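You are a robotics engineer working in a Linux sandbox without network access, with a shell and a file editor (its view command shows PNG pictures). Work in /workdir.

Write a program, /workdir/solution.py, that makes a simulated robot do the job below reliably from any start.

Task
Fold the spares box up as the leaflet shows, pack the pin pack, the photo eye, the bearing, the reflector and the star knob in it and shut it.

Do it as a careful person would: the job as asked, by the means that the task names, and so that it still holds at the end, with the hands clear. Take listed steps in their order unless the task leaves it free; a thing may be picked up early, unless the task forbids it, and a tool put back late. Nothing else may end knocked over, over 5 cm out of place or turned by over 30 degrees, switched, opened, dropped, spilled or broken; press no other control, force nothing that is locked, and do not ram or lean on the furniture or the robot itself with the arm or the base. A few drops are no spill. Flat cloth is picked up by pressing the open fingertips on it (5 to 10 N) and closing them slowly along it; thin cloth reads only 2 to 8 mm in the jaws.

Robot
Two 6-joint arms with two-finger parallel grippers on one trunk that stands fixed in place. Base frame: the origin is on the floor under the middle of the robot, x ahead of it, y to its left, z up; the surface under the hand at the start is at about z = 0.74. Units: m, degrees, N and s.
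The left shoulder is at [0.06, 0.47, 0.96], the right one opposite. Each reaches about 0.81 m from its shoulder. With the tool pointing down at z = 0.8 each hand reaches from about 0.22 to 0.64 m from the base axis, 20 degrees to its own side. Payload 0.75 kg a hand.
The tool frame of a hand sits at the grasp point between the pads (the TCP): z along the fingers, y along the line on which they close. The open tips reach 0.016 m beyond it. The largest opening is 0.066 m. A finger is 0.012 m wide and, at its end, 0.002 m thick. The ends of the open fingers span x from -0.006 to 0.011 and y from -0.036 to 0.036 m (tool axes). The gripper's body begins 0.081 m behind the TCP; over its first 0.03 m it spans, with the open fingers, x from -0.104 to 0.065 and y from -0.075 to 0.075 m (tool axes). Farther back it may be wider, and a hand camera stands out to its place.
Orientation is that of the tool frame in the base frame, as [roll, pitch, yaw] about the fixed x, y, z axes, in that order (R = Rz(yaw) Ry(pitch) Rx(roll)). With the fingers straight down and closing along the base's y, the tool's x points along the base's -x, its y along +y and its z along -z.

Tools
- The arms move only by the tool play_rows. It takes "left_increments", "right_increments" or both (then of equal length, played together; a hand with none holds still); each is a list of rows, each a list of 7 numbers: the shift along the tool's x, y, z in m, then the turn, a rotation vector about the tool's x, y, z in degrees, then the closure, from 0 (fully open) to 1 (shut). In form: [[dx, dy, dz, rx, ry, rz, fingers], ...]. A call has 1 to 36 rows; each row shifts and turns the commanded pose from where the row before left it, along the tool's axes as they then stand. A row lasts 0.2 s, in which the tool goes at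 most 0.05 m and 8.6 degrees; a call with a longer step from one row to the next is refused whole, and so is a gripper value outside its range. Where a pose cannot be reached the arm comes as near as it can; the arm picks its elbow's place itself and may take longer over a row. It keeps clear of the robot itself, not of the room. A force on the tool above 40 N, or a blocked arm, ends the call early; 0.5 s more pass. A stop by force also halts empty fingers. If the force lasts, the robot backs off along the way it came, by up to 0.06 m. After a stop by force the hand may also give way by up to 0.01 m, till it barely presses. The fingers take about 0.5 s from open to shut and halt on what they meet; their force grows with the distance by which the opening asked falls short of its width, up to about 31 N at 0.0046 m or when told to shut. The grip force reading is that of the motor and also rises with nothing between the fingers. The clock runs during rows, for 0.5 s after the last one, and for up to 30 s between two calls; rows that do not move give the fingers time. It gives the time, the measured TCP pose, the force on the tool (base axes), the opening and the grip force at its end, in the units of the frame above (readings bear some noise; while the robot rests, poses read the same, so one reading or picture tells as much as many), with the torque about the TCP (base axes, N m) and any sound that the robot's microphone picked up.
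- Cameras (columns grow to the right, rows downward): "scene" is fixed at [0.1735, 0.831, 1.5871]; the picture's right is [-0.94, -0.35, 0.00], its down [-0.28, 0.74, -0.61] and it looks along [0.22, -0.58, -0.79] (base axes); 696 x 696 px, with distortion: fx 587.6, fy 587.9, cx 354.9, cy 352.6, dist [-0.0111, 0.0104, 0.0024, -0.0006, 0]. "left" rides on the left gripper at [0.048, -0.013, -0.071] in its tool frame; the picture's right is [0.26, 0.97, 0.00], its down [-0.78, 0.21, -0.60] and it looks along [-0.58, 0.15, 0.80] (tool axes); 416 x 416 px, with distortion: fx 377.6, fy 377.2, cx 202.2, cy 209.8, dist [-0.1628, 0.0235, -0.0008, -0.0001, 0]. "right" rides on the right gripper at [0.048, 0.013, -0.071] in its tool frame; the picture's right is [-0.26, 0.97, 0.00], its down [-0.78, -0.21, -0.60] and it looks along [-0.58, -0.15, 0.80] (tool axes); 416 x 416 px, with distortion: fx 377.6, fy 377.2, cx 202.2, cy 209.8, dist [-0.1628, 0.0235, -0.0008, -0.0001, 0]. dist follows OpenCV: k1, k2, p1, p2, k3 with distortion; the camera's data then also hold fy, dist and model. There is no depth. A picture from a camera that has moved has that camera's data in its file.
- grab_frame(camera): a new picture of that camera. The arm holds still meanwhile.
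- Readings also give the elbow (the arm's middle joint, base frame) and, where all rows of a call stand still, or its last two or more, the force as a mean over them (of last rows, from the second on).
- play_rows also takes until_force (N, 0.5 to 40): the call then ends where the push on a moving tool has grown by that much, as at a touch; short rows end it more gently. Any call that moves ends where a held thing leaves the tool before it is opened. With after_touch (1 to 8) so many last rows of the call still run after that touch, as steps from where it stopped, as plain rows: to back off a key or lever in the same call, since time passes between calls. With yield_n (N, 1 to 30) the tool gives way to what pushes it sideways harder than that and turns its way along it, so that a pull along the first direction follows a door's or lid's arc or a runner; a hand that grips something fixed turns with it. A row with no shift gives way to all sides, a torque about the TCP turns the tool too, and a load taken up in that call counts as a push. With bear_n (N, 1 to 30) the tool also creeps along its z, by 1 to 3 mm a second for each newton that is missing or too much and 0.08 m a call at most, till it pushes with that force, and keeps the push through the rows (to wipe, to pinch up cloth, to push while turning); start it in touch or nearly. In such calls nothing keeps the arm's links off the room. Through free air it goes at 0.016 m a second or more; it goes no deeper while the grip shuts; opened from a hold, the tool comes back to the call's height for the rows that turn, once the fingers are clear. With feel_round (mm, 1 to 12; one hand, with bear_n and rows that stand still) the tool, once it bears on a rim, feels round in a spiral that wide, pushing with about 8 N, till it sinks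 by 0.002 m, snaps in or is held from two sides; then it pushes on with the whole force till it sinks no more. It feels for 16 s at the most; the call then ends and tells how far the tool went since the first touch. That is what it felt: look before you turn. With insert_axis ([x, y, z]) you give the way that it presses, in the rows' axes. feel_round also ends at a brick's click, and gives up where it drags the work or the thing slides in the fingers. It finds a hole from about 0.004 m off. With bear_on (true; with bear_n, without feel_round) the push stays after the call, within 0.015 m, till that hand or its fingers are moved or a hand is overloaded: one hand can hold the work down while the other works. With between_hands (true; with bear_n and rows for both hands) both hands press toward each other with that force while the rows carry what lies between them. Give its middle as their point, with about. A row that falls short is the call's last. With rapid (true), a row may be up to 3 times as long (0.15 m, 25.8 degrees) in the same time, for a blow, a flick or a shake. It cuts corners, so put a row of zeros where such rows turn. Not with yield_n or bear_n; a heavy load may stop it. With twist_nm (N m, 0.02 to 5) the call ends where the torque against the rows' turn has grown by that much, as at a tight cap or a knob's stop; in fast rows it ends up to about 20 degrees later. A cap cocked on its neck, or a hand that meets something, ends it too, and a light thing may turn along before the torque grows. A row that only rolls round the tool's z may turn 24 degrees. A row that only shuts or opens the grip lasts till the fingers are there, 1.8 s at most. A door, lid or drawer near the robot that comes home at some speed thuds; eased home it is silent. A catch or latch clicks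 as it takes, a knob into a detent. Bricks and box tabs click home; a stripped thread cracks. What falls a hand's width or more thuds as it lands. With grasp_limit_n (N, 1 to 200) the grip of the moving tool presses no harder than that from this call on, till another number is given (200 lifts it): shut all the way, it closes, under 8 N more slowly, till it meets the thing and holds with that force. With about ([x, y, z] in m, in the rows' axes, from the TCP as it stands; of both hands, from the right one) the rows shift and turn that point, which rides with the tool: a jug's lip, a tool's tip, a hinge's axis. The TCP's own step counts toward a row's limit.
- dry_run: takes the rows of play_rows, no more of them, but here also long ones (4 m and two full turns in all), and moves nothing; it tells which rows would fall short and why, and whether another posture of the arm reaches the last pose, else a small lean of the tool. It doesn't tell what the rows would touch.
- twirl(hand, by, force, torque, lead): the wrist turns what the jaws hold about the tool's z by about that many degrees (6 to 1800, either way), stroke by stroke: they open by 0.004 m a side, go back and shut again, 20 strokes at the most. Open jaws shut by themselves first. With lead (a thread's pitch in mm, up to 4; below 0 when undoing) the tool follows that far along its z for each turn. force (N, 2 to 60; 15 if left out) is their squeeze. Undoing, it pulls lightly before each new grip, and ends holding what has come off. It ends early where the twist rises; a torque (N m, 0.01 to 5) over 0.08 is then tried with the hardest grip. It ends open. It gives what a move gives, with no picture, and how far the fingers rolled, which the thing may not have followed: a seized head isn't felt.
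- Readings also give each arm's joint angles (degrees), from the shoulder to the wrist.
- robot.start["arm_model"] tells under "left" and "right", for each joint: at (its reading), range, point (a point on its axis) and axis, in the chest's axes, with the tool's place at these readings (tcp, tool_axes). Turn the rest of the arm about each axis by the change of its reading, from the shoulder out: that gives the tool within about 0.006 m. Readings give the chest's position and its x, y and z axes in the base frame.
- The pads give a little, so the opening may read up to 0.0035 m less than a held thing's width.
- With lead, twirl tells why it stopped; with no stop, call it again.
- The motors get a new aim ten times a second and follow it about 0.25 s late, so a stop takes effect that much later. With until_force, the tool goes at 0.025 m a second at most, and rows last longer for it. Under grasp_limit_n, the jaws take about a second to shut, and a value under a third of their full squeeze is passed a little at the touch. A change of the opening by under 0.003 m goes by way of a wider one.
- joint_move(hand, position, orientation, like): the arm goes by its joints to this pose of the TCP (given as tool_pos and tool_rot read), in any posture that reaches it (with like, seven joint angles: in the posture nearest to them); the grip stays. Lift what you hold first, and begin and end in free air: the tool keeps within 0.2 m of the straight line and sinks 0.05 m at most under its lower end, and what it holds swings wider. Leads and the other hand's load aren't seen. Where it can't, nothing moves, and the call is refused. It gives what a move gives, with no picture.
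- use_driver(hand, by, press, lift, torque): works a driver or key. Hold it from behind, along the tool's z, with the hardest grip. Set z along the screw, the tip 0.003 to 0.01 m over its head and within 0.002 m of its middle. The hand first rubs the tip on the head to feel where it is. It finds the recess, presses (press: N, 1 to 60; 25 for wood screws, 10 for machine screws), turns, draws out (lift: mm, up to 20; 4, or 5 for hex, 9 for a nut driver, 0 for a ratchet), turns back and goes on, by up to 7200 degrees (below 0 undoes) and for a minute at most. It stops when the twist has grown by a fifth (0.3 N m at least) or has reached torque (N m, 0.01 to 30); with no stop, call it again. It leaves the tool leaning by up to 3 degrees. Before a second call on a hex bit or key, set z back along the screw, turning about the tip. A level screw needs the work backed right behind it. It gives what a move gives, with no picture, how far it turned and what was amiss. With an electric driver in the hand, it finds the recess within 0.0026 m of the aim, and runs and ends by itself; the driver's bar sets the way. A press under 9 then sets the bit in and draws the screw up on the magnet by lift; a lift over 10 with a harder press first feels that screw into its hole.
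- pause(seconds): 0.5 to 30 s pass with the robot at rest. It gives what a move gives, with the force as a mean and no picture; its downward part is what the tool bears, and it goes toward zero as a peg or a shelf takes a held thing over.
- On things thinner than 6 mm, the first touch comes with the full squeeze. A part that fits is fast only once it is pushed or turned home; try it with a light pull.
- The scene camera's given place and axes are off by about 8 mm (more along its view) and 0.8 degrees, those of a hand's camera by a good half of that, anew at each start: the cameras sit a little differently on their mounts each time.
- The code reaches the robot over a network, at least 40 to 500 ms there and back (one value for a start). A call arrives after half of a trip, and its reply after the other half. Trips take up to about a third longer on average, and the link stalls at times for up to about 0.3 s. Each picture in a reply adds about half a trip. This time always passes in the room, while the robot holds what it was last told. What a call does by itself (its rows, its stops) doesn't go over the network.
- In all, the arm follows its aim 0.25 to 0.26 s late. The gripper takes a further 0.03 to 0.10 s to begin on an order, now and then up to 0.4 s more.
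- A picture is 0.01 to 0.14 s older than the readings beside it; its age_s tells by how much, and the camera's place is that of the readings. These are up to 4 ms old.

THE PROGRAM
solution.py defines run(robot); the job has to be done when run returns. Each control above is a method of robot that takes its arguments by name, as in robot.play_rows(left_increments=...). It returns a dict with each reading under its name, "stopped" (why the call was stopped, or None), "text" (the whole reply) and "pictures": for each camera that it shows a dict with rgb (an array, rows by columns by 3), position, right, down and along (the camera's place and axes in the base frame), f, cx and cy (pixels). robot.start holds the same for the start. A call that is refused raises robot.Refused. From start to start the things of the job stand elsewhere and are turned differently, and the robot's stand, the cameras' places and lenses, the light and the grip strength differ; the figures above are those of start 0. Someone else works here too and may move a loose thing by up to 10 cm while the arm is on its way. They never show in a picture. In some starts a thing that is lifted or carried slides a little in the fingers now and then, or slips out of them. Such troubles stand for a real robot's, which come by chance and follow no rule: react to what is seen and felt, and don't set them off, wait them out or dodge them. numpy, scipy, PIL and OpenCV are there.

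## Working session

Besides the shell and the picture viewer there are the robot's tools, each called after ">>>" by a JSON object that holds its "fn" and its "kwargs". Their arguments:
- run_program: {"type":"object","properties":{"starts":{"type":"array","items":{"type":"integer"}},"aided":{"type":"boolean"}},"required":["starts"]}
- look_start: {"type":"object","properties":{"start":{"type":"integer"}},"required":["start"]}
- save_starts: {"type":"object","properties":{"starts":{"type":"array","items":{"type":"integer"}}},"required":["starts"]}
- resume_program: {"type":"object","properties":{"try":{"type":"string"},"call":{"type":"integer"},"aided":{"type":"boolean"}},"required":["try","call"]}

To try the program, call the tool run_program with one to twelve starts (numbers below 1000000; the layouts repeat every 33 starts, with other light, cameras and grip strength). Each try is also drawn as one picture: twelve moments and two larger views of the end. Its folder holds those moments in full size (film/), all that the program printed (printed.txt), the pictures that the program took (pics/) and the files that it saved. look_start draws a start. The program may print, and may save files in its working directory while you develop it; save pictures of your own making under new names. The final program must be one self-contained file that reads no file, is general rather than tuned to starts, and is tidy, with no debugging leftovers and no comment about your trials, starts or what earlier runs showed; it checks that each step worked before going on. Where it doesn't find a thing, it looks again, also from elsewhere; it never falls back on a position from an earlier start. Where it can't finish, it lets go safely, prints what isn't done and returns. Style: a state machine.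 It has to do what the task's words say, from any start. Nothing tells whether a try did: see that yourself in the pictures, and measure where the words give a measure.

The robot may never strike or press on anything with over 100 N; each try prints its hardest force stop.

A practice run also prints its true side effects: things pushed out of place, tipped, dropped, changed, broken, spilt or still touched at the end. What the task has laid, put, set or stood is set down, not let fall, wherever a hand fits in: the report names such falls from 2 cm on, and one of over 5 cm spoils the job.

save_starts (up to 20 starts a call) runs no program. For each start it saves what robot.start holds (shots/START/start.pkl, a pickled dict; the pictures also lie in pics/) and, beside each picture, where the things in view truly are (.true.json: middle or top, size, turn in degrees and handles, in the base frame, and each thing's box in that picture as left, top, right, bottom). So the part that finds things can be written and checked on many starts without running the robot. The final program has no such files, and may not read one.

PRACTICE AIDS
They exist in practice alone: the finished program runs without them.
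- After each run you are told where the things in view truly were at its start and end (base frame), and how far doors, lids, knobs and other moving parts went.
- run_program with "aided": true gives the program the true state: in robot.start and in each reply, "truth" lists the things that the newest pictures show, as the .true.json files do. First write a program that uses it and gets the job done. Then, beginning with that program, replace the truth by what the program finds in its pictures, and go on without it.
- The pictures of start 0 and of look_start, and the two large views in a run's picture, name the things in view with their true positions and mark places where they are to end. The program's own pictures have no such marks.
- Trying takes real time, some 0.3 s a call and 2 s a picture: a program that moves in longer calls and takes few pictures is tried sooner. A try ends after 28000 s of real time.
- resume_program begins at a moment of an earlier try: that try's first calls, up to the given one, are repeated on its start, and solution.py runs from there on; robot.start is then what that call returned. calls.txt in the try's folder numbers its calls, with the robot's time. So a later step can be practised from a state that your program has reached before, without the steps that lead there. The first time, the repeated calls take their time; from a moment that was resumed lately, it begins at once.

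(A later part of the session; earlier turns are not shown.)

```bash
cd /workdir; cat lib/i_bench.py lib/j_handle.py
```

```text
# ---------------------------------------------------------------- knowing where things are, and getting about among them

AMPLE = 12.0


class Bench(Rig):
    """The robot at its table: it keeps track of the box and the parts, and moves the hands clear of them."""

    def __init__(self, robot):
        super().__init__(robot)
        view = self.belief.adopt(View('scene', robot.start['pictures']['scene']))
        self.table, self.parts, self.box_found = Table(view), spare_parts(), False
        self.home = {hand: self.rest_pose(hand, view.p) for hand in HANDS}
        self.unsure = {}
        self.belief.expect_box(vec(400, 250, 0), 0)

    @property
    def box(self):
        return self.belief.box

    # ---- getting about

    @staticmethod
    def rest_pose(hand, eye):
        """A pose beside the shoulder in which the arm hides least of the table from the scene camera."""
        spots = Raster((230, -350), (650, 650), 50).points.reshape(-1, 3)
        sight = spots[:, None] + (eye - spots)[:, None] * np.arange(100, 620, 25)[:, None] / eye[2]

        def cost(pose):
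            joints, _, p, _ = chain(hand, inverse(hand, *pose))
            near = [distance_to_line(sight, a, b) < radius for a, b, radius in
                    ((joints[1], joints[2], 50), (joints[2], joints[3], 45), (joints[3], p, 95))]
            return np.any(near, 0).any(1).sum() + np.linalg.norm(p - vec(400, 100, 0)) / 100
        ways = [-MIRROR[hand] * a for a in range(-90, 136, 15)]
        return min(((SHOULDER[hand] + 260 * heading(a) + 5 * Z, tool(a)) for a in ways), key=cost)

    def obstacles(self, hand=None, box=True, without=None):
        """Points on all that a hand must keep clear of; with a hand named, on the other arm too."""
        clouds = [self.table.leaflet] + ([self.arm[OTHER[hand]].cloud()] if hand else [vec(2000, 0, 0)[None]])
        clouds += [part.points() for part in self.parts if part.p is not None and part is not without]
        if box and self.box_found:
            cloud = box_cloud(self.box)
            clouds.append(cloud[cloud[:, 2] > 8])
        return np.concatenate(clouds)

    def ease(self, hand, poses, cloud, gap=WIDEST, load=None):
        """The least margin, in degrees of joint travel or millimetres of clearance, of some poses; at most AMPLE."""
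        least = min([AMPLE] + [room(hand, *pose[:2]) for pose in poses])
        if least < 0:
            return least - AMPLE
        blocks = hand_blocks(gap) if load is None else np.r_[hand_blocks(gap), [load.block]]
        return min([least] + [clearance(hand, *pose[:2], blocks, cloud) for pose in poses])

    def travel(self, hand, p, R, gap=None, height=80.0):
        """Through free air: up, across by the joints and down again, as low as the things in the way allow."""
        arm, cloud, routes = self.arm[hand], self.obstacles(hand), []
        for rise, draw in product((0, 30, 70, 130), (0, 120)):
            ends = [raised(hand, at, axes, height + rise) for at, axes in ((arm.p, arm.R), (p, R))]
            if min(room(hand, *end) for end in ends) < 0:
                continue
            first, last = (inverse(hand, *end) for end in ends)
            route = []
            for t in np.linspace(0, 1, int(np.abs(last - first).max() / 7) + 2):
                at, axes = forward(hand, first + (last - first) * t)
                at = at + draw * sin(180 * t) * unit((SHOULDER[hand] - at) * (1, 1, 0))
                route.append(raised(hand, at, axes, min(ends[0][0][2], ends[1][0][2])))
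            spare = [clearance(hand, *pose, hand_blocks(max(arm.gap, gap or 0)) if arm.load is None else
                               np.r_[hand_blocks(arm.opening), [arm.load.block]], cloud)
                     if room(hand, *pose) > 0 else -100 for pose in route]
            routes.append((min(spare), route))
            if min(spare) > 8:
                break
        if not routes:
            raise Trouble(f'the {hand} hand has no way to {p.round()}')
        route = max(routes, key=lambda r: r[0])[1]
        self.move(**{hand: [to(*route[0]), to(gap=gap, push=0)] + [to(*pose) for pose in route[1:]] + [to(p, R)]},
                  stride=40, turn=8, free=True)

    def rest(self, *hands):
        for hand in hands:
            if np.linalg.norm(self.arm[hand].p - self.home[hand][0]) > 30:
                self.travel(hand, *self.home[hand], WIDEST, 120)

    def withdraw(self, hand):
        """Stops pushing, loosens the grip and draws the fingers back and up."""
        arm = self.arm[hand]
        if arm.p[2] > 190:
            return
        gap = min(WIDEST, arm.opening + 12) if arm.opening > 1 else 0
        self.move(**{hand: [to(push=0), to(gap=gap), to(), to()]})
        p = arm.p - 35 * arm.R[:, 2]
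        self.move(**{hand: [to(p), to(*raised(hand, p, arm.R, p[2] + 45))]}, stride=15, free=True)

    # ---- looking

    def doubt(self, name, *angles):
        """Notes that a crease is being worked: the next look tries these angles for it, the likeliest first."""
        self.unsure[name] = angles
        self.belief.expect_fold(name, angles[0], 7)

    def best_fit(self, prior, views, widest=40):
        """Fits the box; tries other angles for the creases being worked, and for any panel that is not where it was."""
        def retry(name, angle):
            trial = prior.copy()
            for other in {name, *unsure}:
                trial.expect_fold(other, angle if other == name else best.box.fold[other], 7)
            return trial.fit(views, widest)
        best, unsure = prior.copy().fit(views, widest), set(self.unsure)
        for name, angles in self.unsure.items():
            for angle in angles[1:]:
                if best.agreement(name) < 0.7:
                    best = max(best, retry(name, angle), key=lambda belief: belief.merit)
        for name in CREASES:
            panel, worked = NAMES.index(name), name in self.unsure
            if best.agreement() > 0.45 and (best.agreement(name) < 0.6 if worked else best.missed[panel] > max(8, best.matched[panel])):
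                trial = retry(name, best.scan(views, name))
                if trial.merit > best.merit + 8 and (worked or trial.matched[panel] > max(8, 1.5 * trial.missed[panel])):
                    best = trial
                    unsure.add(name)
        return best

    def believe(self, belief, views):
        self.belief, self.unsure = belief, {}
        for view in views:
            belief.place(view)

    def look(self, *cameras, shift=2.5, enough=0.5):
        """Fits the box to new pictures, and gives the first of them."""
        views = [self.picture(camera) for camera in cameras]
        self.belief.expect_box(shift=shift, turn=shift / 2.5)
        self.belief.loosen_folds(1.0)
        best = self.best_fit(self.belief, views)
        if best.agreement() < enough and 'scene' not in cameras:
            views.append(self.picture('scene'))
            best = self.best_fit(self.belief, views)
        if best.agreement() < enough:
            raise Trouble('the box is not as it was')
        self.believe(best, views)
        return views[0]

    def find_box(self, view):
        """Searches a whole scene picture for the box."""
        trials = []
        for box in search_box(view, self.box, range(-180, 180, 4))[:3]:
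            trial = self.belief.copy()
            trial.expect_box(box.p, box.yaw, 60, 5)
            trial.loosen_folds(2.0)
            trials.append(self.best_fit(trial, [view], 14))
            if trials[-1].agreement() > 0.65:
                break
        best = max(trials, key=lambda belief: belief.merit, default=None)
        if best is None or best.agreement() < 0.45:
            raise Trouble('the box is not to be seen')
        self.believe(best, [view])
        self.box_found = True

    def sight_box(self, hand):
        """Fits the box to a hand's picture, however far off that hand's readings may be; tells whether that worked."""
        view, trial = self.picture(hand), self.belief
        trial.fit_fingertips(view, self.arm[hand].opening)
        trial = trial.copy()
        for box in search_box(view, trial.box, trial.box.yaw + np.arange(-9, 10, 3))[:1]:
            trial.take_in(view, box)
        if trial.fit([view], 20).agreement() < 0.65 or trial.matched.sum() < 60:
            return False
        self.believe(trial, [view])
        self.arm[hand].settle()
        return True

    def viewpoints(self, hand, target, distances):
        """Free poses from which the hand camera sees a spot: distance, pose and wrist angles."""
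        cloud, azimuth, found = self.obstacles(hand), bearing(target - SHOULDER[hand]), []
        for distance, swing, elevation, spin in product(distances, (0, -30, 30, -60, 60), (60, 45, 33), (0, -40, 40, -80, 80)):
            p, R = self.aimed(hand, target, distance, azimuth + swing, elevation, spin)
            if 240 < p[0] < 540 and p[2] > 85 and -R[2, 2] > cos(40) and self.ease(hand, [(p, R)], cloud) > 10:
                wrist = inverse(hand, p, R)[3:]
                if abs(wrist[2]) < 100:
                    found.append((distance, (p, R), wrist))
        return found

    def find_parts(self, view):
        """Looks for the parts that are not packed all over the table in a picture; gives those not seen."""
        missing = []

        def allowed(points):
            leaflet = np.interp(points[..., 1], *self.table.front.T[1::-1], left=1e3, right=1e3) if len(self.table.front) else 1e3
            return (self.table.margin(points) > 0) & (points[..., 0] < np.minimum(leaflet, 760)) & (sample(view.arms, view.project(points)) < 0.5)
        for part in self.parts:
            if part.packed or (part.p is not None and part.spot(view, 20)):
                continue
            likeness, p, _ = part.find(view, vec(450, 80, 0), 560, allowed)
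            if likeness > 0.4:
                before, part.p = part.p, p
                if part.spot(view, 10):
                    continue
                part.p = before
            missing.append(part)
        return missing

    def hunt_parts(self):
        """Looks over the table with both hand cameras till every part has been seen."""
        for hand, x, y in (('right', 420, -200), ('right', 420, 0), ('left', 480, 200), ('right', 580, -150), ('left', 420, 450)):
            if all(part.p is not None for part in self.parts):
                return
            self.rest(OTHER[hand])
            options = self.viewpoints(hand, vec(x, y, 0), (330, 400))
            if options:
                self.travel(hand, *max(options, key=lambda o: o[1][0][2])[1], WIDEST)
                self.find_parts(self.picture(hand))
        if any(part.p is None for part in self.parts):
            raise Trouble('a part is not to be found')


# ---------------------------------------------------------------- moving parts and the box about

def peering(p, R):
    """The pose from which the hand camera has a gripping place in full view."""
    return p - 62 * R[:, 2] + 33 * R[:, 0], R


def grip_pose(part, place, yaw, pitch, roll=0):
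    """The pose in which a part that lies at a place is held: pitched along the part, and rolled across it."""
    level = part.level + 5 * abs(sin(pitch)) + part.width / 2 * abs(sin(roll))
    return place + level * Z, rot(roll * heading(yaw)) @ tool(yaw, pitch, yaw)


Grip = namedtuple('Grip', 'merit hand yaw pitch roll')


class Handler(Bench):
    """Takes and sets down the parts, and carries the box."""

    # ---- parts

    def grips(self, part, pitches=(15, 5, 24, 33, 40, -15, -30)):
        """The ways to grip a part where it lies, the best first."""
        cloud, found = self.obstacles(without=part), []
        rolls = [roll for roll in (0, -12, 12, -20, 20) if part.level + part.width * abs(sin(roll)) < part.height - 3]
        for hand in HANDS:
            outwards = bearing(part.p - SHOULDER[hand])
            yaws = part.yaw + vec(0, 180) if part.period else outwards + vec(0, -30, 30, -60, 60, -90, 90)
            for yaw, pitch, roll in product(yaws, pitches, rolls if part.period else [0]):
                p, R = grip_pose(part, part.p, yaw, pitch, roll)
                margin = self.ease(hand, [(p, R), (p + 40 * Z, R), peering(p, R)], cloud, part.width + 24)
                if margin > 1:
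                    found.append(Grip(margin - abs(pitch - 12) / 8 - abs(roll) / 2 - abs(wrap(yaw - outwards)) / 60, hand, yaw, pitch, roll))
        return sorted(found, reverse=True)

    def take(self, part, grip):
        """Looks at a part from close by and lifts it. Tells whether it did; if the part lies otherwise, the grip needs planning anew."""
        hand, arm, expected, turned = grip.hand, self.arm[grip.hand], part.p, part.yaw
        self.rest(OTHER[hand])
        self.travel(hand, *peering(*grip_pose(part, part.p, *grip[2:])), WIDEST)
        if not part.spot(self.picture(hand), 45):
            part.p, part.packed = None, False
            raise Trouble(f'the {part.name} is not where it was')
        turned = wrap(part.yaw - turned, 180) if part.period else 0
        if np.linalg.norm(part.p - expected) > 25 or abs(turned) > 20:
            return False
        p, R = grip_pose(part, part.p, grip.yaw + turned, grip.pitch, grip.roll)
        self.move(**{hand: [to(p + 34 * Z, R, min(WIDEST, part.width + (10 if part.packed else 24)))]}, stride=20, free=True)
        self.move(**{hand: [to(p + 6 * Z), to(p), to()]}, stride=9)
        if arm.pose[0][2] > p[2] + 6:
            raise Trouble(f'the fingers came down on the {part.name}')
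        self.move(**{hand: [to(gap=0), to(), to(), to()]}, grip=20)
        if not -7 < arm.opening - part.width < 5:
            raise Trouble(f'the {part.name} is not rightly in the fingers')
        arm.load, part.packed = part, False
        self.origin, part.p = (part.p, p, R), None
        self.move(**{hand: [to(p + 22 * Z)]}, stride=8, free=True)
        return True

    def set_down(self, hand, place, p, R):
        """From just above a place: lowers the held part onto it, lets go and lifts the hand."""
        arm = self.arm[hand]
        part = arm.load
        if arm.opening < part.width - 10:
            arm.load = None
            raise Trouble(f'the {part.name} has slipped')
        self.move(**{hand: [to(p + 12 * Z, R)]}, stride=10, free=True)
        self.move(**{hand: [to(p - 1.5 * Z), to()]}, stride=3)
        arm.load, part.p, part.yaw = None, place, bearing(-R[:, 0])
        arm.gap = arm.opening
        self.move(**{hand: [to(gap=arm.opening + 9), to(), to(), to(p + 30 * Z)]}, stride=10)
        self.move(**{hand: [to(*raised(hand, p, R, 75))]}, free=True)

    def free_spots(self, part, hand, keep_out):
        """Places on the table for a part, lying along the line from the shoulder, the handiest first."""
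        spots = Raster((self.table.near + 30, self.table.right + 30), (720, 620), 14).points.reshape(-1, 3)
        reach = np.linalg.norm((spots - SHOULDER[hand])[:, :2], axis=1)
        cost = np.maximum(reach - 480, 0) + 0.3 * np.linalg.norm(spots - part.p, axis=1)
        usable = (reach < 710) & (outside(keep_out, spots) > 36)
        others = self.obstacles(without=part)
        others = others[others[:, 2] < 60, :2]
        for spacing in (34, 24):
            for spot in spots[usable][cost[usable].argsort()]:
                yaw = bearing(spot - SHOULDER[hand])
                points = part.points(spot, yaw)
                if (self.table.margin(points).min() > 18 and outside(keep_out, points).min() > spacing - 6
                        and np.linalg.norm(others[:, None] - points[:, :2], axis=2).min() > spacing):
                    yield spot, yaw

    def shift(self, part, keep_out, later, giver, taker):
        """The giver moves a part outside an outline, to where the taker can get it beside the later box; tells whether there was a way."""
        cloud, walls = self.obstacles(without=part), box_cloud(later)
        grips = sorted({grip.pitch: grip for grip in reversed(self.grips(part)) if grip.hand == giver}.values(), reverse=True)
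        for spot, outwards in self.free_spots(part, taker, keep_out) if grips else ():
            again = (grip_pose(part, spot, outwards, pitch) for pitch in (15, 24, 33))
            if all(self.ease(taker, [pose, peering(*pose)], np.r_[cloud, walls], part.width + 24) < 6 for pose in again):
                continue
            for change, grip, lying in product((0, -12, 12), grips, (outwards, outwards + 180)):
                p, R = grip_pose(part, spot, lying, grip.pitch + change)
                if grip.merit > grips[0].merit - 6 and self.ease(giver, [(p, R), (p + 40 * Z, R)], cloud, part.width + 12) > 6:
                    if self.take(part, grip):
                        self.travel(giver, p + 25 * Z, R, height=part.level + 36)
                        self.set_down(giver, spot, p, R)
                    return True
        return False

    def berth(self, part, lying, pitch):
        """A part's place in the box, and the pose that holds it there."""
        place = self.box.at(*part.berth, CARD)
        return place, *grip_pose(part, place, self.box.yaw + lying, pitch)

    def packing_plan(self, part):
        """The best grip with which a part can be put into its berth, with the hand's heading and pitch there."""
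        cloud, plans, margins = self.obstacles(without=part), [], {}
        for hand, lying, pitch in product(HANDS, (90, -90), (15, 5, 21, -10)):
            _, p, R = self.berth(part, lying, pitch)
            margin = min(self.ease(hand, [(p, R)], cloud[cloud[:, 2] > 55], part.width + 5),
                         self.ease(hand, [(p + 65 * Z, R)], cloud, part.width, part))
            if margin > 0:
                margins[hand, lying, pitch] = margin - abs(wrap(lying - bearing(p - SHOULDER[hand]))) / 30
        for grip, ((hand, lying, pitch), margin) in product(self.grips(part), margins.items()):
            if hand == grip.hand and abs(pitch - grip.pitch) <= 12 and abs(grip.roll) <= 12:
                plans.append((grip.merit + margin - abs(pitch - grip.pitch) / 4, grip, lying, pitch))
        return max(plans)[1:] if plans else None

    def stow(self, part, grip, lying, pitch):
        """Puts a part into its berth, and looks whether it lies there."""
        hand = grip.hand
        if not self.take(part, grip):
            return
        _, p, R = self.berth(part, lying, pitch)
        self.travel(hand, p + 60 * Z, R, height=p[2] + 60)
        self.look(hand, 'scene', shift=4)
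        place, p, R = self.berth(part, lying, pitch)
        self.move(**{hand: [to(p + 52 * Z, R)]}, free=True)
        self.set_down(hand, place, p, R)
        part.packed = True
        self.travel(hand, *peering(part.p + 45 * Z, R), WIDEST)
        view = self.look(hand, shift=4)
        if not part.spot(view, 35):
            part.p, part.packed = None, False
            raise Trouble(f'the {part.name} is not in the box')

    # ---- the box

    def courses(self, goal, cloud):
        """Runs of boxes from where the box stands to a goal that keep it clear of things, the plainest first."""
        box = self.box
        outline, low = hull_of(box.local(box_cloud(box))), cloud[cloud[:, 2] < 60]
        start, end = (np.r_[b.at(0, 60)[:2], b.yaw] for b in (box, goal))
        wanted, found = min(15, outside(outline, box.local(low)).min() - 2), []
        turns = [turn for turn in wrap(goal.yaw - box.yaw) + vec(0, -360, 360) if abs(turn) < 220]
        for via, turn in product([None, *product((370, 330, 410), (200, 280, 360, 440))], turns):
            end[2] = start[2] + turn
            keys = [start, end] if via is None else [start, np.r_[via, start[2]], np.r_[via, end[2]], end]
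            stands = np.concatenate([np.linspace(a, b, int(max(np.linalg.norm((b - a)[:2]) / 30, abs(b - a)[2] / 8)) + 2)[1:]
                                     for a, b in zip(keys, keys[1:])])
            boxes = [Box(vec(x, y, 0) - rot(yaw * Z) @ vec(0, 60, 0), rot(yaw * Z), box.fold) for x, y, yaw in stands]
            found.append((min(0, min(outside(outline, b.local(low)).min() for b in boxes) - wanted), boxes))
        return sorted(found, key=lambda f: -f[0])

    def carry(self, goal):
        """Pinches a side that stands up and carries the box by it."""
        cloud, plans = self.obstacles(box=False), []
        holds = [(sign, mark, hand, yaw, pitch) for hand in HANDS for pitch in (0, -15, 15, -30) for yaw in (-90, 90)
                 for sign, mark in ((-1, '-'), (1, '+')) if self.box.fold['side' + mark] > 60]

        def pinch(box, sign, mark, hand, yaw, pitch):
            fold = box.fold['side' + mark]
            return (box.at(sign * (86.5 + 22 * cos(fold)), 45, CARD / 2 + 22 * sin(fold)),
                    box.R @ tool(yaw, sign * (fold - 90), 0) @ rot(pitch * Y))
        for (lack, boxes), hold in product(self.courses(goal, cloud), holds):
            plans.append((lack + self.ease(hold[2], [pinch(b, *hold) for b in [self.box] + boxes], cloud, 30), boxes, hold))
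            if plans[-1][0] > 7:
                break
        margin, boxes, hold = max(plans, key=lambda plan: plan[0])
        if margin < -10:
            raise Trouble('there is no way to carry the box')
        hand = hold[2]
        self.rest(OTHER[hand])
        p, R = pinch(self.box, *hold)
        self.travel(hand, p - 55 * R[:, 2], R, WIDEST)
        self.look(hand, shift=4)
        p, R = pinch(self.box, *hold)
        self.move(**{hand: [to(p - 35 * R[:, 2], R, 30), to(p)]}, stride=10, free=True)
        self.move(**{hand: [to(gap=0), to(), to()]}, grip=200)
        if not 0.7 < self.arm[hand].opening < 6:
            raise Trouble('the side of the box is not in the fingers')
        path = [pinch(b, *hold) for b in [self.box] + boxes]
        self.move(**{hand: [to(p + 4 * Z, R) for p, R in path] + [to(*path[-1])]}, stride=16, turn=4.5, holding=True)
        self.belief.expect_box(goal.p, goal.yaw)
        p, R = path[-1]
        self.move(**{hand: [to(gap=30), to(), to(), to(p - 55 * R[:, 2])]}, stride=15, free=True)
        self.look(hand, 'scene', shift=8)

    def drag(self, p):
        """Slides the flat blank under a fingertip."""
        cloud, plans = self.obstacles(box=False), []
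        start = self.box.at(0, 55, CARD)
        end = start + p - self.box.p
        for hand, lean in product(HANDS, (0, 15, 30)):
            outwards = bearing(start - SHOULDER[hand])
            R = tool(outwards, lean, outwards)
            plans.append((self.ease(hand, [(start, R), (start + 50 * Z, R), (end, R)], cloud, 0) - lean / 10, hand, lean, R))
        _, hand, _, R = max(plans, key=lambda plan: plan[0])
        self.rest(OTHER[hand])
        self.travel(hand, start + 50 * Z, R, 0)
        self.move(**{hand: [to(start), to(push=-8 * Z), to(end), to(), to(push=0)]}, stride=8)
        self.belief.expect_box(self.box.p + (self.arm[hand].pose[0] - start))
        self.move(**{hand: [to(end + 70 * Z)]}, free=True)
        self.look(hand, 'scene', shift=12)

    def hold(self, hand, y, lean, force):
        """Presses the base down with the shut fingers of one hand, which leans away to its own side."""
        if self.arm[hand].push.any():
            return
        R = tool(0, lean, 90 * MIRROR[hand])
        self.rest(OTHER[hand])
        self.travel(hand, self.box.at(0, y, 75), self.box.R @ R, WIDEST)
        self.look(hand, 'scene', shift=4)
        self.move(**{hand: [to(gap=0), to(), to(self.box.at(0, y, CARD + 5), self.box.R @ R)]}, stride=14, free=True, grip=200)
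        self.move(**{hand: [to(self.box.at(0, y, CARD)), to(push=-force * Z)]}, stride=4)

    def let_go(self, hand):
        arm = self.arm[hand]
        if arm.push.any():
            self.move(**{hand: [to(push=0), to(arm.p + 75 * Z)]}, stride=15, free=True)
```

```bash
cd /workdir; cat lib/c_see.py lib/d_est.py
```

```text
# ---------------------------------------------------------------- pictures

def sample(image, uv):
    uv = np.asarray(uv, np.float32)
    flat = uv.reshape(len(uv), -1, 2)
    return cv2.remap(image, flat[..., 0], flat[..., 1], cv2.INTER_LINEAR, borderMode=cv2.BORDER_REPLICATE).reshape(
        uv.shape[:-1] + image.shape[2:])


def disc(radius):
    return cv2.getStructuringElement(cv2.MORPH_ELLIPSE, (2 * radius + 1,) * 2)


class View:
    """A picture freed of distortion, with its camera's place p and axes R (columns: right, down, along)."""

    def __init__(self, camera, picture):
        self.camera = camera
        self.focal = vec(picture['f'], picture.get('fy', picture['f']))
        self.centre = vec(picture['cx'], picture['cy'])
        K = np.array([[self.focal[0], 0, self.centre[0]], [0, self.focal[1], self.centre[1]], [0, 0, 1]])
        self.rgb = cv2.undistort(np.ascontiguousarray(picture['rgb']), K, np.array(picture.get('dist', [0] * 5), float))
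        self.size = len(self.rgb)
        u, _, vt = np.linalg.svd(np.array([picture['right'], picture['down'], picture['along']]).T)
        self.p, self.R = from_metres(picture['position']), u @ vt
        self.soft = cv2.GaussianBlur(self.rgb.astype(np.float32), (0, 0), 0.7)
        red, blue = self.soft[..., 0], self.soft[..., 2]
        self.tan = (red - blue) / (red + blue + 120)
        self.shade = -0.15 * np.log(red + 10)
        dark = ((self.soft.max(2) < 75) & (self.tan < 0.08)).astype(np.uint8)
        thick = 2 if camera == 'scene' else 5
        self.hidden = cv2.dilate(cv2.morphologyEx(dark, cv2.MORPH_OPEN, disc(thick)), disc(thick)).astype(np.float32)
        self.arms = np.zeros_like(self.hidden)

    def project(self, points):
        local = (np.asarray(points) - self.p) @ self.R
        return local[..., :2] / np.maximum(local[..., 2:], 1) * self.focal + self.centre

    def rays(self, uv):
        plane = (np.asarray(uv, float) - self.centre) / self.focal
        return np.concatenate([plane, np.ones_like(plane[..., :1])], -1) @ self.R.T

    def at_height(self, uv, z):
        rays = self.rays(uv)
        return self.p + rays * ((z - self.p[2]) / rays[..., 2:])

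    def inside(self, uv, margin=0):
        return np.all((uv > margin) & (uv < self.size - 1 - margin), -1)


# ---------------------------------------------------------------- fitting the box to pictures

TABS = [[(s * 32, -178.5), (s * 61.5, -178.5), (s * 64, -175), (s * 30, -175)][::s] for s in (1, -1)]
SLOTS = [[(s * 29, -75.3), (s * 29, -71.3), (s * 64.7, -71.3), (s * 64.7, -75.3)][::s] for s in (1, -1)]
SHEETS = [(name, PANELS[name][3]) for name in NAMES] + [('inner', tab) for tab in TABS]


def sides_of(outline):
    """Starting corners, directions, lengths and outward normals of an anticlockwise outline."""
    corners = np.array(outline, float)
    along = np.roll(corners, -1, 0) - corners
    length = np.linalg.norm(along, axis=1)
    along /= length[:, None]
    return corners, along, length, along[:, ::-1] * (1, -1)


def within(outline, xy, margin=0.0):
    corners, _, _, out = sides_of(outline)
    return np.all(xy @ out.T - (corners * out).sum(1) < margin, -1)


def rim_points(spacing=3.0):
    """Points along all panel borders in the flat blank: panel, place, outward normal and whether it is a cut edge."""
    rows = []
    for name, outline in SHEETS + [('base', slot) for slot in SLOTS]:
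        for corner, along, length, out in zip(*sides_of(outline)):
            count = int((length - 2) / spacing + 1)
            for t in (np.arange(count) + 0.5) / count * (length - 2) + 1:
                rows.append((NAMES.index(name), *(corner + t * along), *out))
    rows = np.array(rows)
    beyond = rows[:, 1:3] + 0.5 * rows[:, 3:5]
    joined = np.any([within(outline, beyond) for _, outline in SHEETS], 0)
    cut = ~joined | np.any([within(slot[::-1], beyond) for slot in SLOTS], 0)
    return rows[:, 0].astype(int), np.c_[rows[:, 1:3], 0 * cut], np.c_[rows[:, 3:5], 0 * cut], cut


RIM_PANEL, RIM_POINT, RIM_OUT, RIM_CUT = rim_points()
CARRIES = np.array([[crease in carried_by(name) for crease in CREASES] for name in NAMES])


def card_depth(frames, view, uv):
    """How far along each pixel's ray the first card face lies, and that face's panel (-1 for none)."""
    rays = view.rays(uv)
    depth, panel = np.full(len(uv), np.inf), np.full(len(uv), -1)
    for name, outline in SHEETS:
        R, t = frames[name]
        eye, way = (view.p - t) @ R, rays @ R
        reach = (np.sign(eye[2]) * CARD / 2 - eye[2]) / (way[:, 2] + 1e-9)
        xy = eye[:2] + way[:, :2] * reach[:, None]
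        hit = (reach > 0) & (reach < depth) & within(outline, xy, 0.01)
        if name == 'base':
            hit &= ~np.any([within(slot[::-1], xy) for slot in SLOTS], 0)
        depth[hit], panel[hit] = reach[hit], NAMES.index(name)
    return depth, panel


Rim = namedtuple('Rim', 'points uv across panel shaded')


def visible_rim(box, view):
    """The border points that this view should show: place, pixel, outward pixel normal and panel.

    Most are where tan card ends. At the shaded ones a steep, dark panel ends before level, bright card.
    """
    frames = box.frames()
    turns, shifts = (np.array([frames[name][k] for name in NAMES]) for k in (0, 1))
    R, t = turns[RIM_PANEL], shifts[RIM_PANEL]
    middle, out, normal = t + np.einsum('nij,nj->ni', R, RIM_POINT), np.einsum('nij,nj->ni', R, RIM_OUT), R[:, :, 2]
    face = normal * np.sign(((view.p - middle) * normal).sum(1))[:, None]
    points = middle + face * CARD / 2
    uv = view.project(points)
    depth = (points - view.p) @ view.R[:, 2]
    along = view.project(points + np.cross(normal, out)) - uv
    across = along[:, ::-1] * (1, -1) / (np.linalg.norm(along, axis=1)[:, None] + 1e-9)
    spread = ((view.project(points + out) - uv) * across).sum(1)
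    across *= np.sign(spread)[:, None]
    edge_width = ((view.project(points - face * CARD) - uv) * across).sum(1)
    keep = view.inside(uv, 3) & (depth > 30) & (np.abs(spread) > 0.08)
    points, uv, across, panel, depth, face, edge_width, cut = (
        values[keep] for values in (points, uv, across, RIM_PANEL, depth, face, edge_width, RIM_CUT))
    seen = (card_depth(frames, view, uv - 0.5 * across)[1] == panel) & (card_depth(frames, view, uv - 2.5 * across)[1] >= 0)
    behind, backdrop = card_depth(frames, view, uv + (1.5 + np.maximum(edge_width, 0))[:, None] * across)
    clear = np.isinf(behind) & np.isinf(card_depth(frames, view, uv + 0.5 * across)[0])
    shaded = (backdrop >= 0) & (behind > depth + 6) & (face[:, 2] < 0.4) & (np.abs(turns[backdrop, 2, 2]) > 0.8)
    points[shaded & (edge_width > 0)] -= CARD * face[shaded & (edge_width > 0)]
    keep = seen & (clear | shaded | (cut & (edge_width > 1.5) & (behind > depth + 1.5)))
    return Rim(points[keep], view.project(points[keep]), across[keep], panel[keep], shaded[keep])


def find_borders(view, rim, reach):
    """For each expected border the offset at which the card really ends; also whether it was found or is hidden."""
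    uv, reach = rim.uv, np.broadcast_to(reach, len(rim.uv))[:, None]
    steps = np.arange(-np.ceil(reach.max()) - 1.5, reach.max() + 1.6, 0.5)
    line = uv[:, None] + steps[:, None] * rim.across[:, None]
    level = np.where(rim.shaded[:, None], sample(view.shade, line), sample(view.tan, line))
    drop = level[:, :-4] - level[:, 4:]
    steps, line = steps[2:-2], line[:, 2:-2]
    peak = (drop[:, 1:-1] >= drop[:, :-2]) & (drop[:, 1:-1] > drop[:, 2:]) & (drop[:, 1:-1] > 0.035)
    peak &= (sample(view.hidden, line[:, 1:-1]) < 0.5) & view.inside(line[:, 1:-1], 2) & (np.abs(steps[1:-1]) <= reach)
    score = peak * np.minimum(drop[:, 1:-1], 0.1) * np.exp(-(steps[1:-1] / reach) ** 2 * 2)
    best = score.argmax(1) + 1
    a, b, c = (drop[np.arange(len(uv)), best + k] for k in (-1, 0, 1))
    offset = steps[best] + 0.25 * (a - c) / np.minimum(a - 2 * b + c, -1e-6)
    return offset, score.max(1) > 0, sample(view.hidden, uv) > 0.5


def pixel_slopes(view, points, across):
    """Pixels along each normal for one millimetre of each point's shift."""
    local = (points - view.p) @ view.R
    weighted = across * view.focal
    return np.c_[weighted, -(weighted * local[:, :2]).sum(1) / local[:, 2]] / local[:, 2:] @ view.R.T


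def rigid_columns(slopes, points, pivot):
    return np.c_[slopes, np.radians(np.cross(points - pivot, slopes))]


def box_cloud(box):
    """Points along all the borders of the box's panels and across the lid."""
    frames = box.frames()
    R, t = (np.array([frames[name][k] for name in NAMES])[RIM_PANEL[::4]] for k in (0, 1))
    lid = np.array(list(product(range(-60, 61, 20), range(140, 261, 20), [0]))) @ frames['lid'][0].T + frames['lid'][1]
    return np.r_[t + np.einsum('nij,nj->ni', R, RIM_POINT[::4]), lid]


def hull_of(points):
    return cv2.convexHull(points[:, :2].astype(np.float32))[:, 0].astype(float)


def outside(hull, points):
    """How far points lie outside an anticlockwise convex outline, seen from above."""
    corners, _, _, out = sides_of(hull)
    return (points[..., :2] @ out.T - (corners * out).sum(1)).max(-1)


# ---------------------------------------------------------------- what is known of the arms, the cameras and the box

OFFSET = {'left': slice(0, 6), 'right': slice(18, 24)}
PLAY = {'left': slice(6, 12), 'right': slice(24, 30)}
MOUNT = {'left': slice(12, 18), 'right': slice(30, 36), 'scene': slice(36, 42)}
STAND, FOLDS = slice(42, 48), slice(48, 62)
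OFFSET_SPREAD, PLAY_SPREAD = vec(0.8, 0.4, 0.5, 2.5, 1.5, 2), vec(0.08, 0.08, 0.1, 0.25, 0.25, 0.2)


def read_pose(readings, hand):
    R = Rotation.from_euler('xyz', readings[hand + '_tool_rot'], degrees=True).as_matrix()
    return from_metres(readings[hand + '_tool_pos']) + TIP_BEYOND_TCP * R[:, 2], R


class Belief:
    """A Kalman filter over the joints' offsets and play, the cameras' mounts, the box's place and its creases."""

    def __init__(self, start):
        arm = np.r_[OFFSET_SPREAD, PLAY_SPREAD, 4, 4, 4, 0.4, 0.4, 0.4]
        self.x = np.zeros(FOLDS.stop)
        self.P = np.diag(np.r_[arm, arm, 7, 7, 9, 0.7, 0.7, 0.7, 10, 10, 0.1, 0.05, 0.05, 3, np.full(len(CREASES), 0.2)] ** 2)
        self.matched = self.missed = np.zeros(len(NAMES))
        self.seat = {}
        for hand in HANDS:
            p, R = read_pose(start, hand)
            view = View(hand, start['pictures'][hand])
            self.seat[hand] = (view.p - p) @ R, R.T @ view.R

    def copy(self):
        twin = copy.copy(self)
        twin.x, twin.P = self.x.copy(), self.P.copy()
        return twin

    @property
    def box(self):
        stand = self.x[STAND]
        return Box(stand[:3], rot(stand[3:] * (1, 1, 0)) @ rot(stand[5] * Z), dict(zip(CREASES, self.x[FOLDS])))

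    def offsets(self, hand):
        return self.x[OFFSET[hand]] + self.x[PLAY[hand]]

    def reset(self, where, mean, spread):
        self.x[where] = mean
        self.P[where, :] = self.P[:, where] = 0
        index = np.arange(len(self.x))[where]
        self.P[index, index] = np.square(spread)

    def expect_box(self, p=None, yaw=None, shift=5.0, turn=2.0, tilt=0.3):
        """The box may have moved: take it to stand about here, on the table."""
        p = self.box.p if p is None else p
        yaw = self.x[STAND][5] if yaw is None else yaw
        self.reset(STAND, [p[0], p[1], 0, 0, 0, yaw], [shift, shift, 0.1 + tilt, tilt, tilt, turn])

    def expect_fold(self, name, angle=None, spread=5.0):
        index = FOLDS.start + CREASES.index(name)
        self.reset(index, self.x[index] if angle is None else angle, spread)

    def loosen_folds(self, spread):
        """Creases that have been bent creep a little."""
        index = FOLDS.start + np.flatnonzero(np.abs(self.x[FOLDS]) > 3)
        self.P[index, index] += spread ** 2

    def agreement(self, crease=None):
        """The share of the expected borders that the last fit found, of the whole box or beyond a crease."""
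        panels = slice(None) if crease is None else CARRIES[:, CREASES.index(crease)]
        return self.matched[panels].sum() / (self.matched[panels].sum() + self.missed[panels].sum() + 5)

    @property
    def merit(self):
        return self.matched.sum() - self.missed.sum() / 2

    def adopt(self, view):
        """Notes the joint readings behind a new picture."""
        view.given = view.p, view.R
        if view.camera in HANDS:
            at, axes = self.seat[view.camera]
            R = view.R @ axes.T
            view.joints = inverse(view.camera, view.p - R @ at, R)
            self.reset(PLAY[view.camera], 0, PLAY_SPREAD)
        self.place(view)
        return view

    def place(self, view):
        """Puts a view's camera where it is believed to have been."""
        mount = self.x[MOUNT[view.camera]]
        if view.camera == 'scene':
            view.p, view.R = view.given[0] + mount[:3], rot(mount[3:]) @ view.given[1]
        else:
            at, axes = self.seat[view.camera]
            view.chain = chain(view.camera, view.joints + self.offsets(view.camera))
            p, R = view.chain[2:]
            view.p, view.R = p + R @ (at + mount[:3]), R @ rot(mount[3:]) @ axes

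    def camera_columns(self, view, points, slopes, on_hand=False):
        """How the state moves fixed points (or points that ride on the hand) across a picture."""
        J = np.zeros((len(points), len(self.x)))
        mount = -rigid_columns(slopes, points, view.p)
        if view.camera in HANDS:
            pivots, axes, _, R = view.chain
            mount = np.c_[mount[:, :3] @ R, mount[:, 3:] @ R]
            if not on_hand:
                turns = np.radians(np.cross(points[:, None] - pivots, slopes[:, None]))
                J[:, OFFSET[view.camera]] = J[:, PLAY[view.camera]] = -(turns * axes).sum(2)
        J[:, MOUNT[view.camera]] = mount
        return J

    def rim_columns(self, view, points, across, panel):
        box = self.box
        slopes = pixel_slopes(view, points, across)
        J = self.camera_columns(view, points, slopes)
        J[:, STAND] = rigid_columns(slopes, points, box.p)
        frames = box.frames()
        for k, name in enumerate(CREASES):
            (R, t), (_, at, out, _) = frames[name], PANELS[name]
            turn = np.radians(np.cross(points - t - R @ vec(*at, 0), slopes)) @ R @ vec(out[1], -out[0], 0)
            J[:, FOLDS.start + k] = turn * CARRIES[panel, k]
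        return J

    def observe(self, J, miss, spread):
        gain = self.P @ J.T @ np.linalg.inv(J @ self.P @ J.T + np.eye(len(J)) * spread ** 2)
        self.x += gain @ miss
        self.P -= gain @ J @ self.P

    def fit_fingertips(self, view, opening):
        """Finds the camera's shift on its mount from the corners of the open fingertips; tells whether they were seen."""
        p, R = view.chain[2:]
        m = -MIRROR[view.camera]
        corners = np.array([p + R @ vec(7.5, side * m * (opening / 2 + 1), 0) for side in (-1, 1)])
        window = np.stack(np.meshgrid(*[np.arange(-55, 55, 0.5)] * 2), -1)
        misses = []
        for uv, way in zip(view.project(corners), (unit((0.8 * m, -0.6)), unit((-0.15 * m, -1)))):
            light = sample(view.soft.sum(2), window + uv)
            _, labels, stats, _ = cv2.connectedComponentsWithStats((light < np.percentile(light, [3, 60]).mean()).astype(np.uint8))
            finger = window[labels == 1 + stats[1:, cv2.CC_STAT_AREA].argmax()]
            misses.append(finger[finger @ way > (finger @ way).max() - 0.4].mean(0))
        points, across = np.repeat(corners, 2, 0), np.tile(np.eye(2), (2, 1))
        J = self.camera_columns(view, points, pixel_slopes(view, points, across), on_hand=True)
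        miss = np.ravel(misses)
        if miss @ np.linalg.solve(J @ self.P @ J.T + np.eye(4) * 4, miss) > 22:
            return False
        self.observe(J, miss, 2.0)
        self.place(view)
        return True

    def take_in(self, view, seen):
        """Takes in a rough sighting: the box as it seems to stand in this view."""
        spots = [(x, y) for x in (-70, 70) for y in (-70, 70)]
        aim = self.box.local(view.at_height(view.centre, 0))
        points, apparent = (np.repeat([box.at(aim[0] + x, aim[1] + y) for x, y in spots], 2, 0) for box in (self.box, seen))
        across = np.tile(np.eye(2), (len(spots), 1))
        miss = ((view.project(apparent) - view.project(points)) * across).sum(1)
        self.observe(self.rim_columns(view, points, across, np.zeros(len(points), int)), miss, 14.0)
        self.place(view)

    def fit(self, views, widest=40):
        """Fits the box's borders to the views, and counts by panel the border points that match and that do not."""
        prior, weight = self.x.copy(), np.linalg.inv(self.P)
        self.matched = self.missed = np.zeros(len(NAMES))
        for limit in [r for r in (40, 30, 20, 14, 9, 6, 4) if r <= widest] + [3, 3]:
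            borders = [border for view in views if (border := self.borders(view, limit))]
            if not borders:
                self.x = prior
                return self
            J, miss, reach, found, hidden, panel = map(np.concatenate, zip(*borders))
            scale, step = np.maximum(reach / 5, 0.7), np.zeros(len(prior))
            for soften in (3, 2, 1, 1):
                w = found / (1 + ((miss - J @ step) / (soften * scale)) ** 2) / (3 * scale) ** 2
                H = J.T @ (J * w[:, None]) + weight
                step = np.linalg.solve(H, J.T @ (w * miss) - weight @ (self.x - prior))
            self.x += step
        self.P = np.linalg.inv(H)
        good = found & (np.abs(miss - J @ step) < 1.5)
        self.matched, self.missed = (np.bincount(panel[which], minlength=len(NAMES)) for which in (good, ~good & ~hidden))
        return self

    def scan(self, views, name):
        """The angle of a crease at which most borders fall near real ones, with all else as it is."""
        def merit(angle):
            total = 0
            for view in views:
                rim = visible_rim(box.but({name: angle}), view)
                if len(rim.uv):
                    reach = np.maximum(2.5 * view.focal[0] / np.linalg.norm(rim.points - view.p, axis=1), 2)
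                    _, found, hidden = find_borders(view, rim, reach)
                    total += found.sum() - (~found & ~hidden).sum() / 2
            return total
        box = self.box
        for view in views:
            self.place(view)
        return max(range(-60 if 'ear' in name else 0, 130, 5), key=merit)

    def borders(self, view, limit):
        self.place(view)
        rim = visible_rim(self.box, view)
        if len(rim.uv) == 0:
            return None
        J = self.rim_columns(view, rim.points, rim.across, rim.panel)
        reach = np.clip(2.5 * np.sqrt(((J @ self.P) * J).sum(1)), 3, limit)
        offset, found, hidden = find_borders(view, rim, reach)
        return J, offset * found, reach, found, hidden, rim.panel
```

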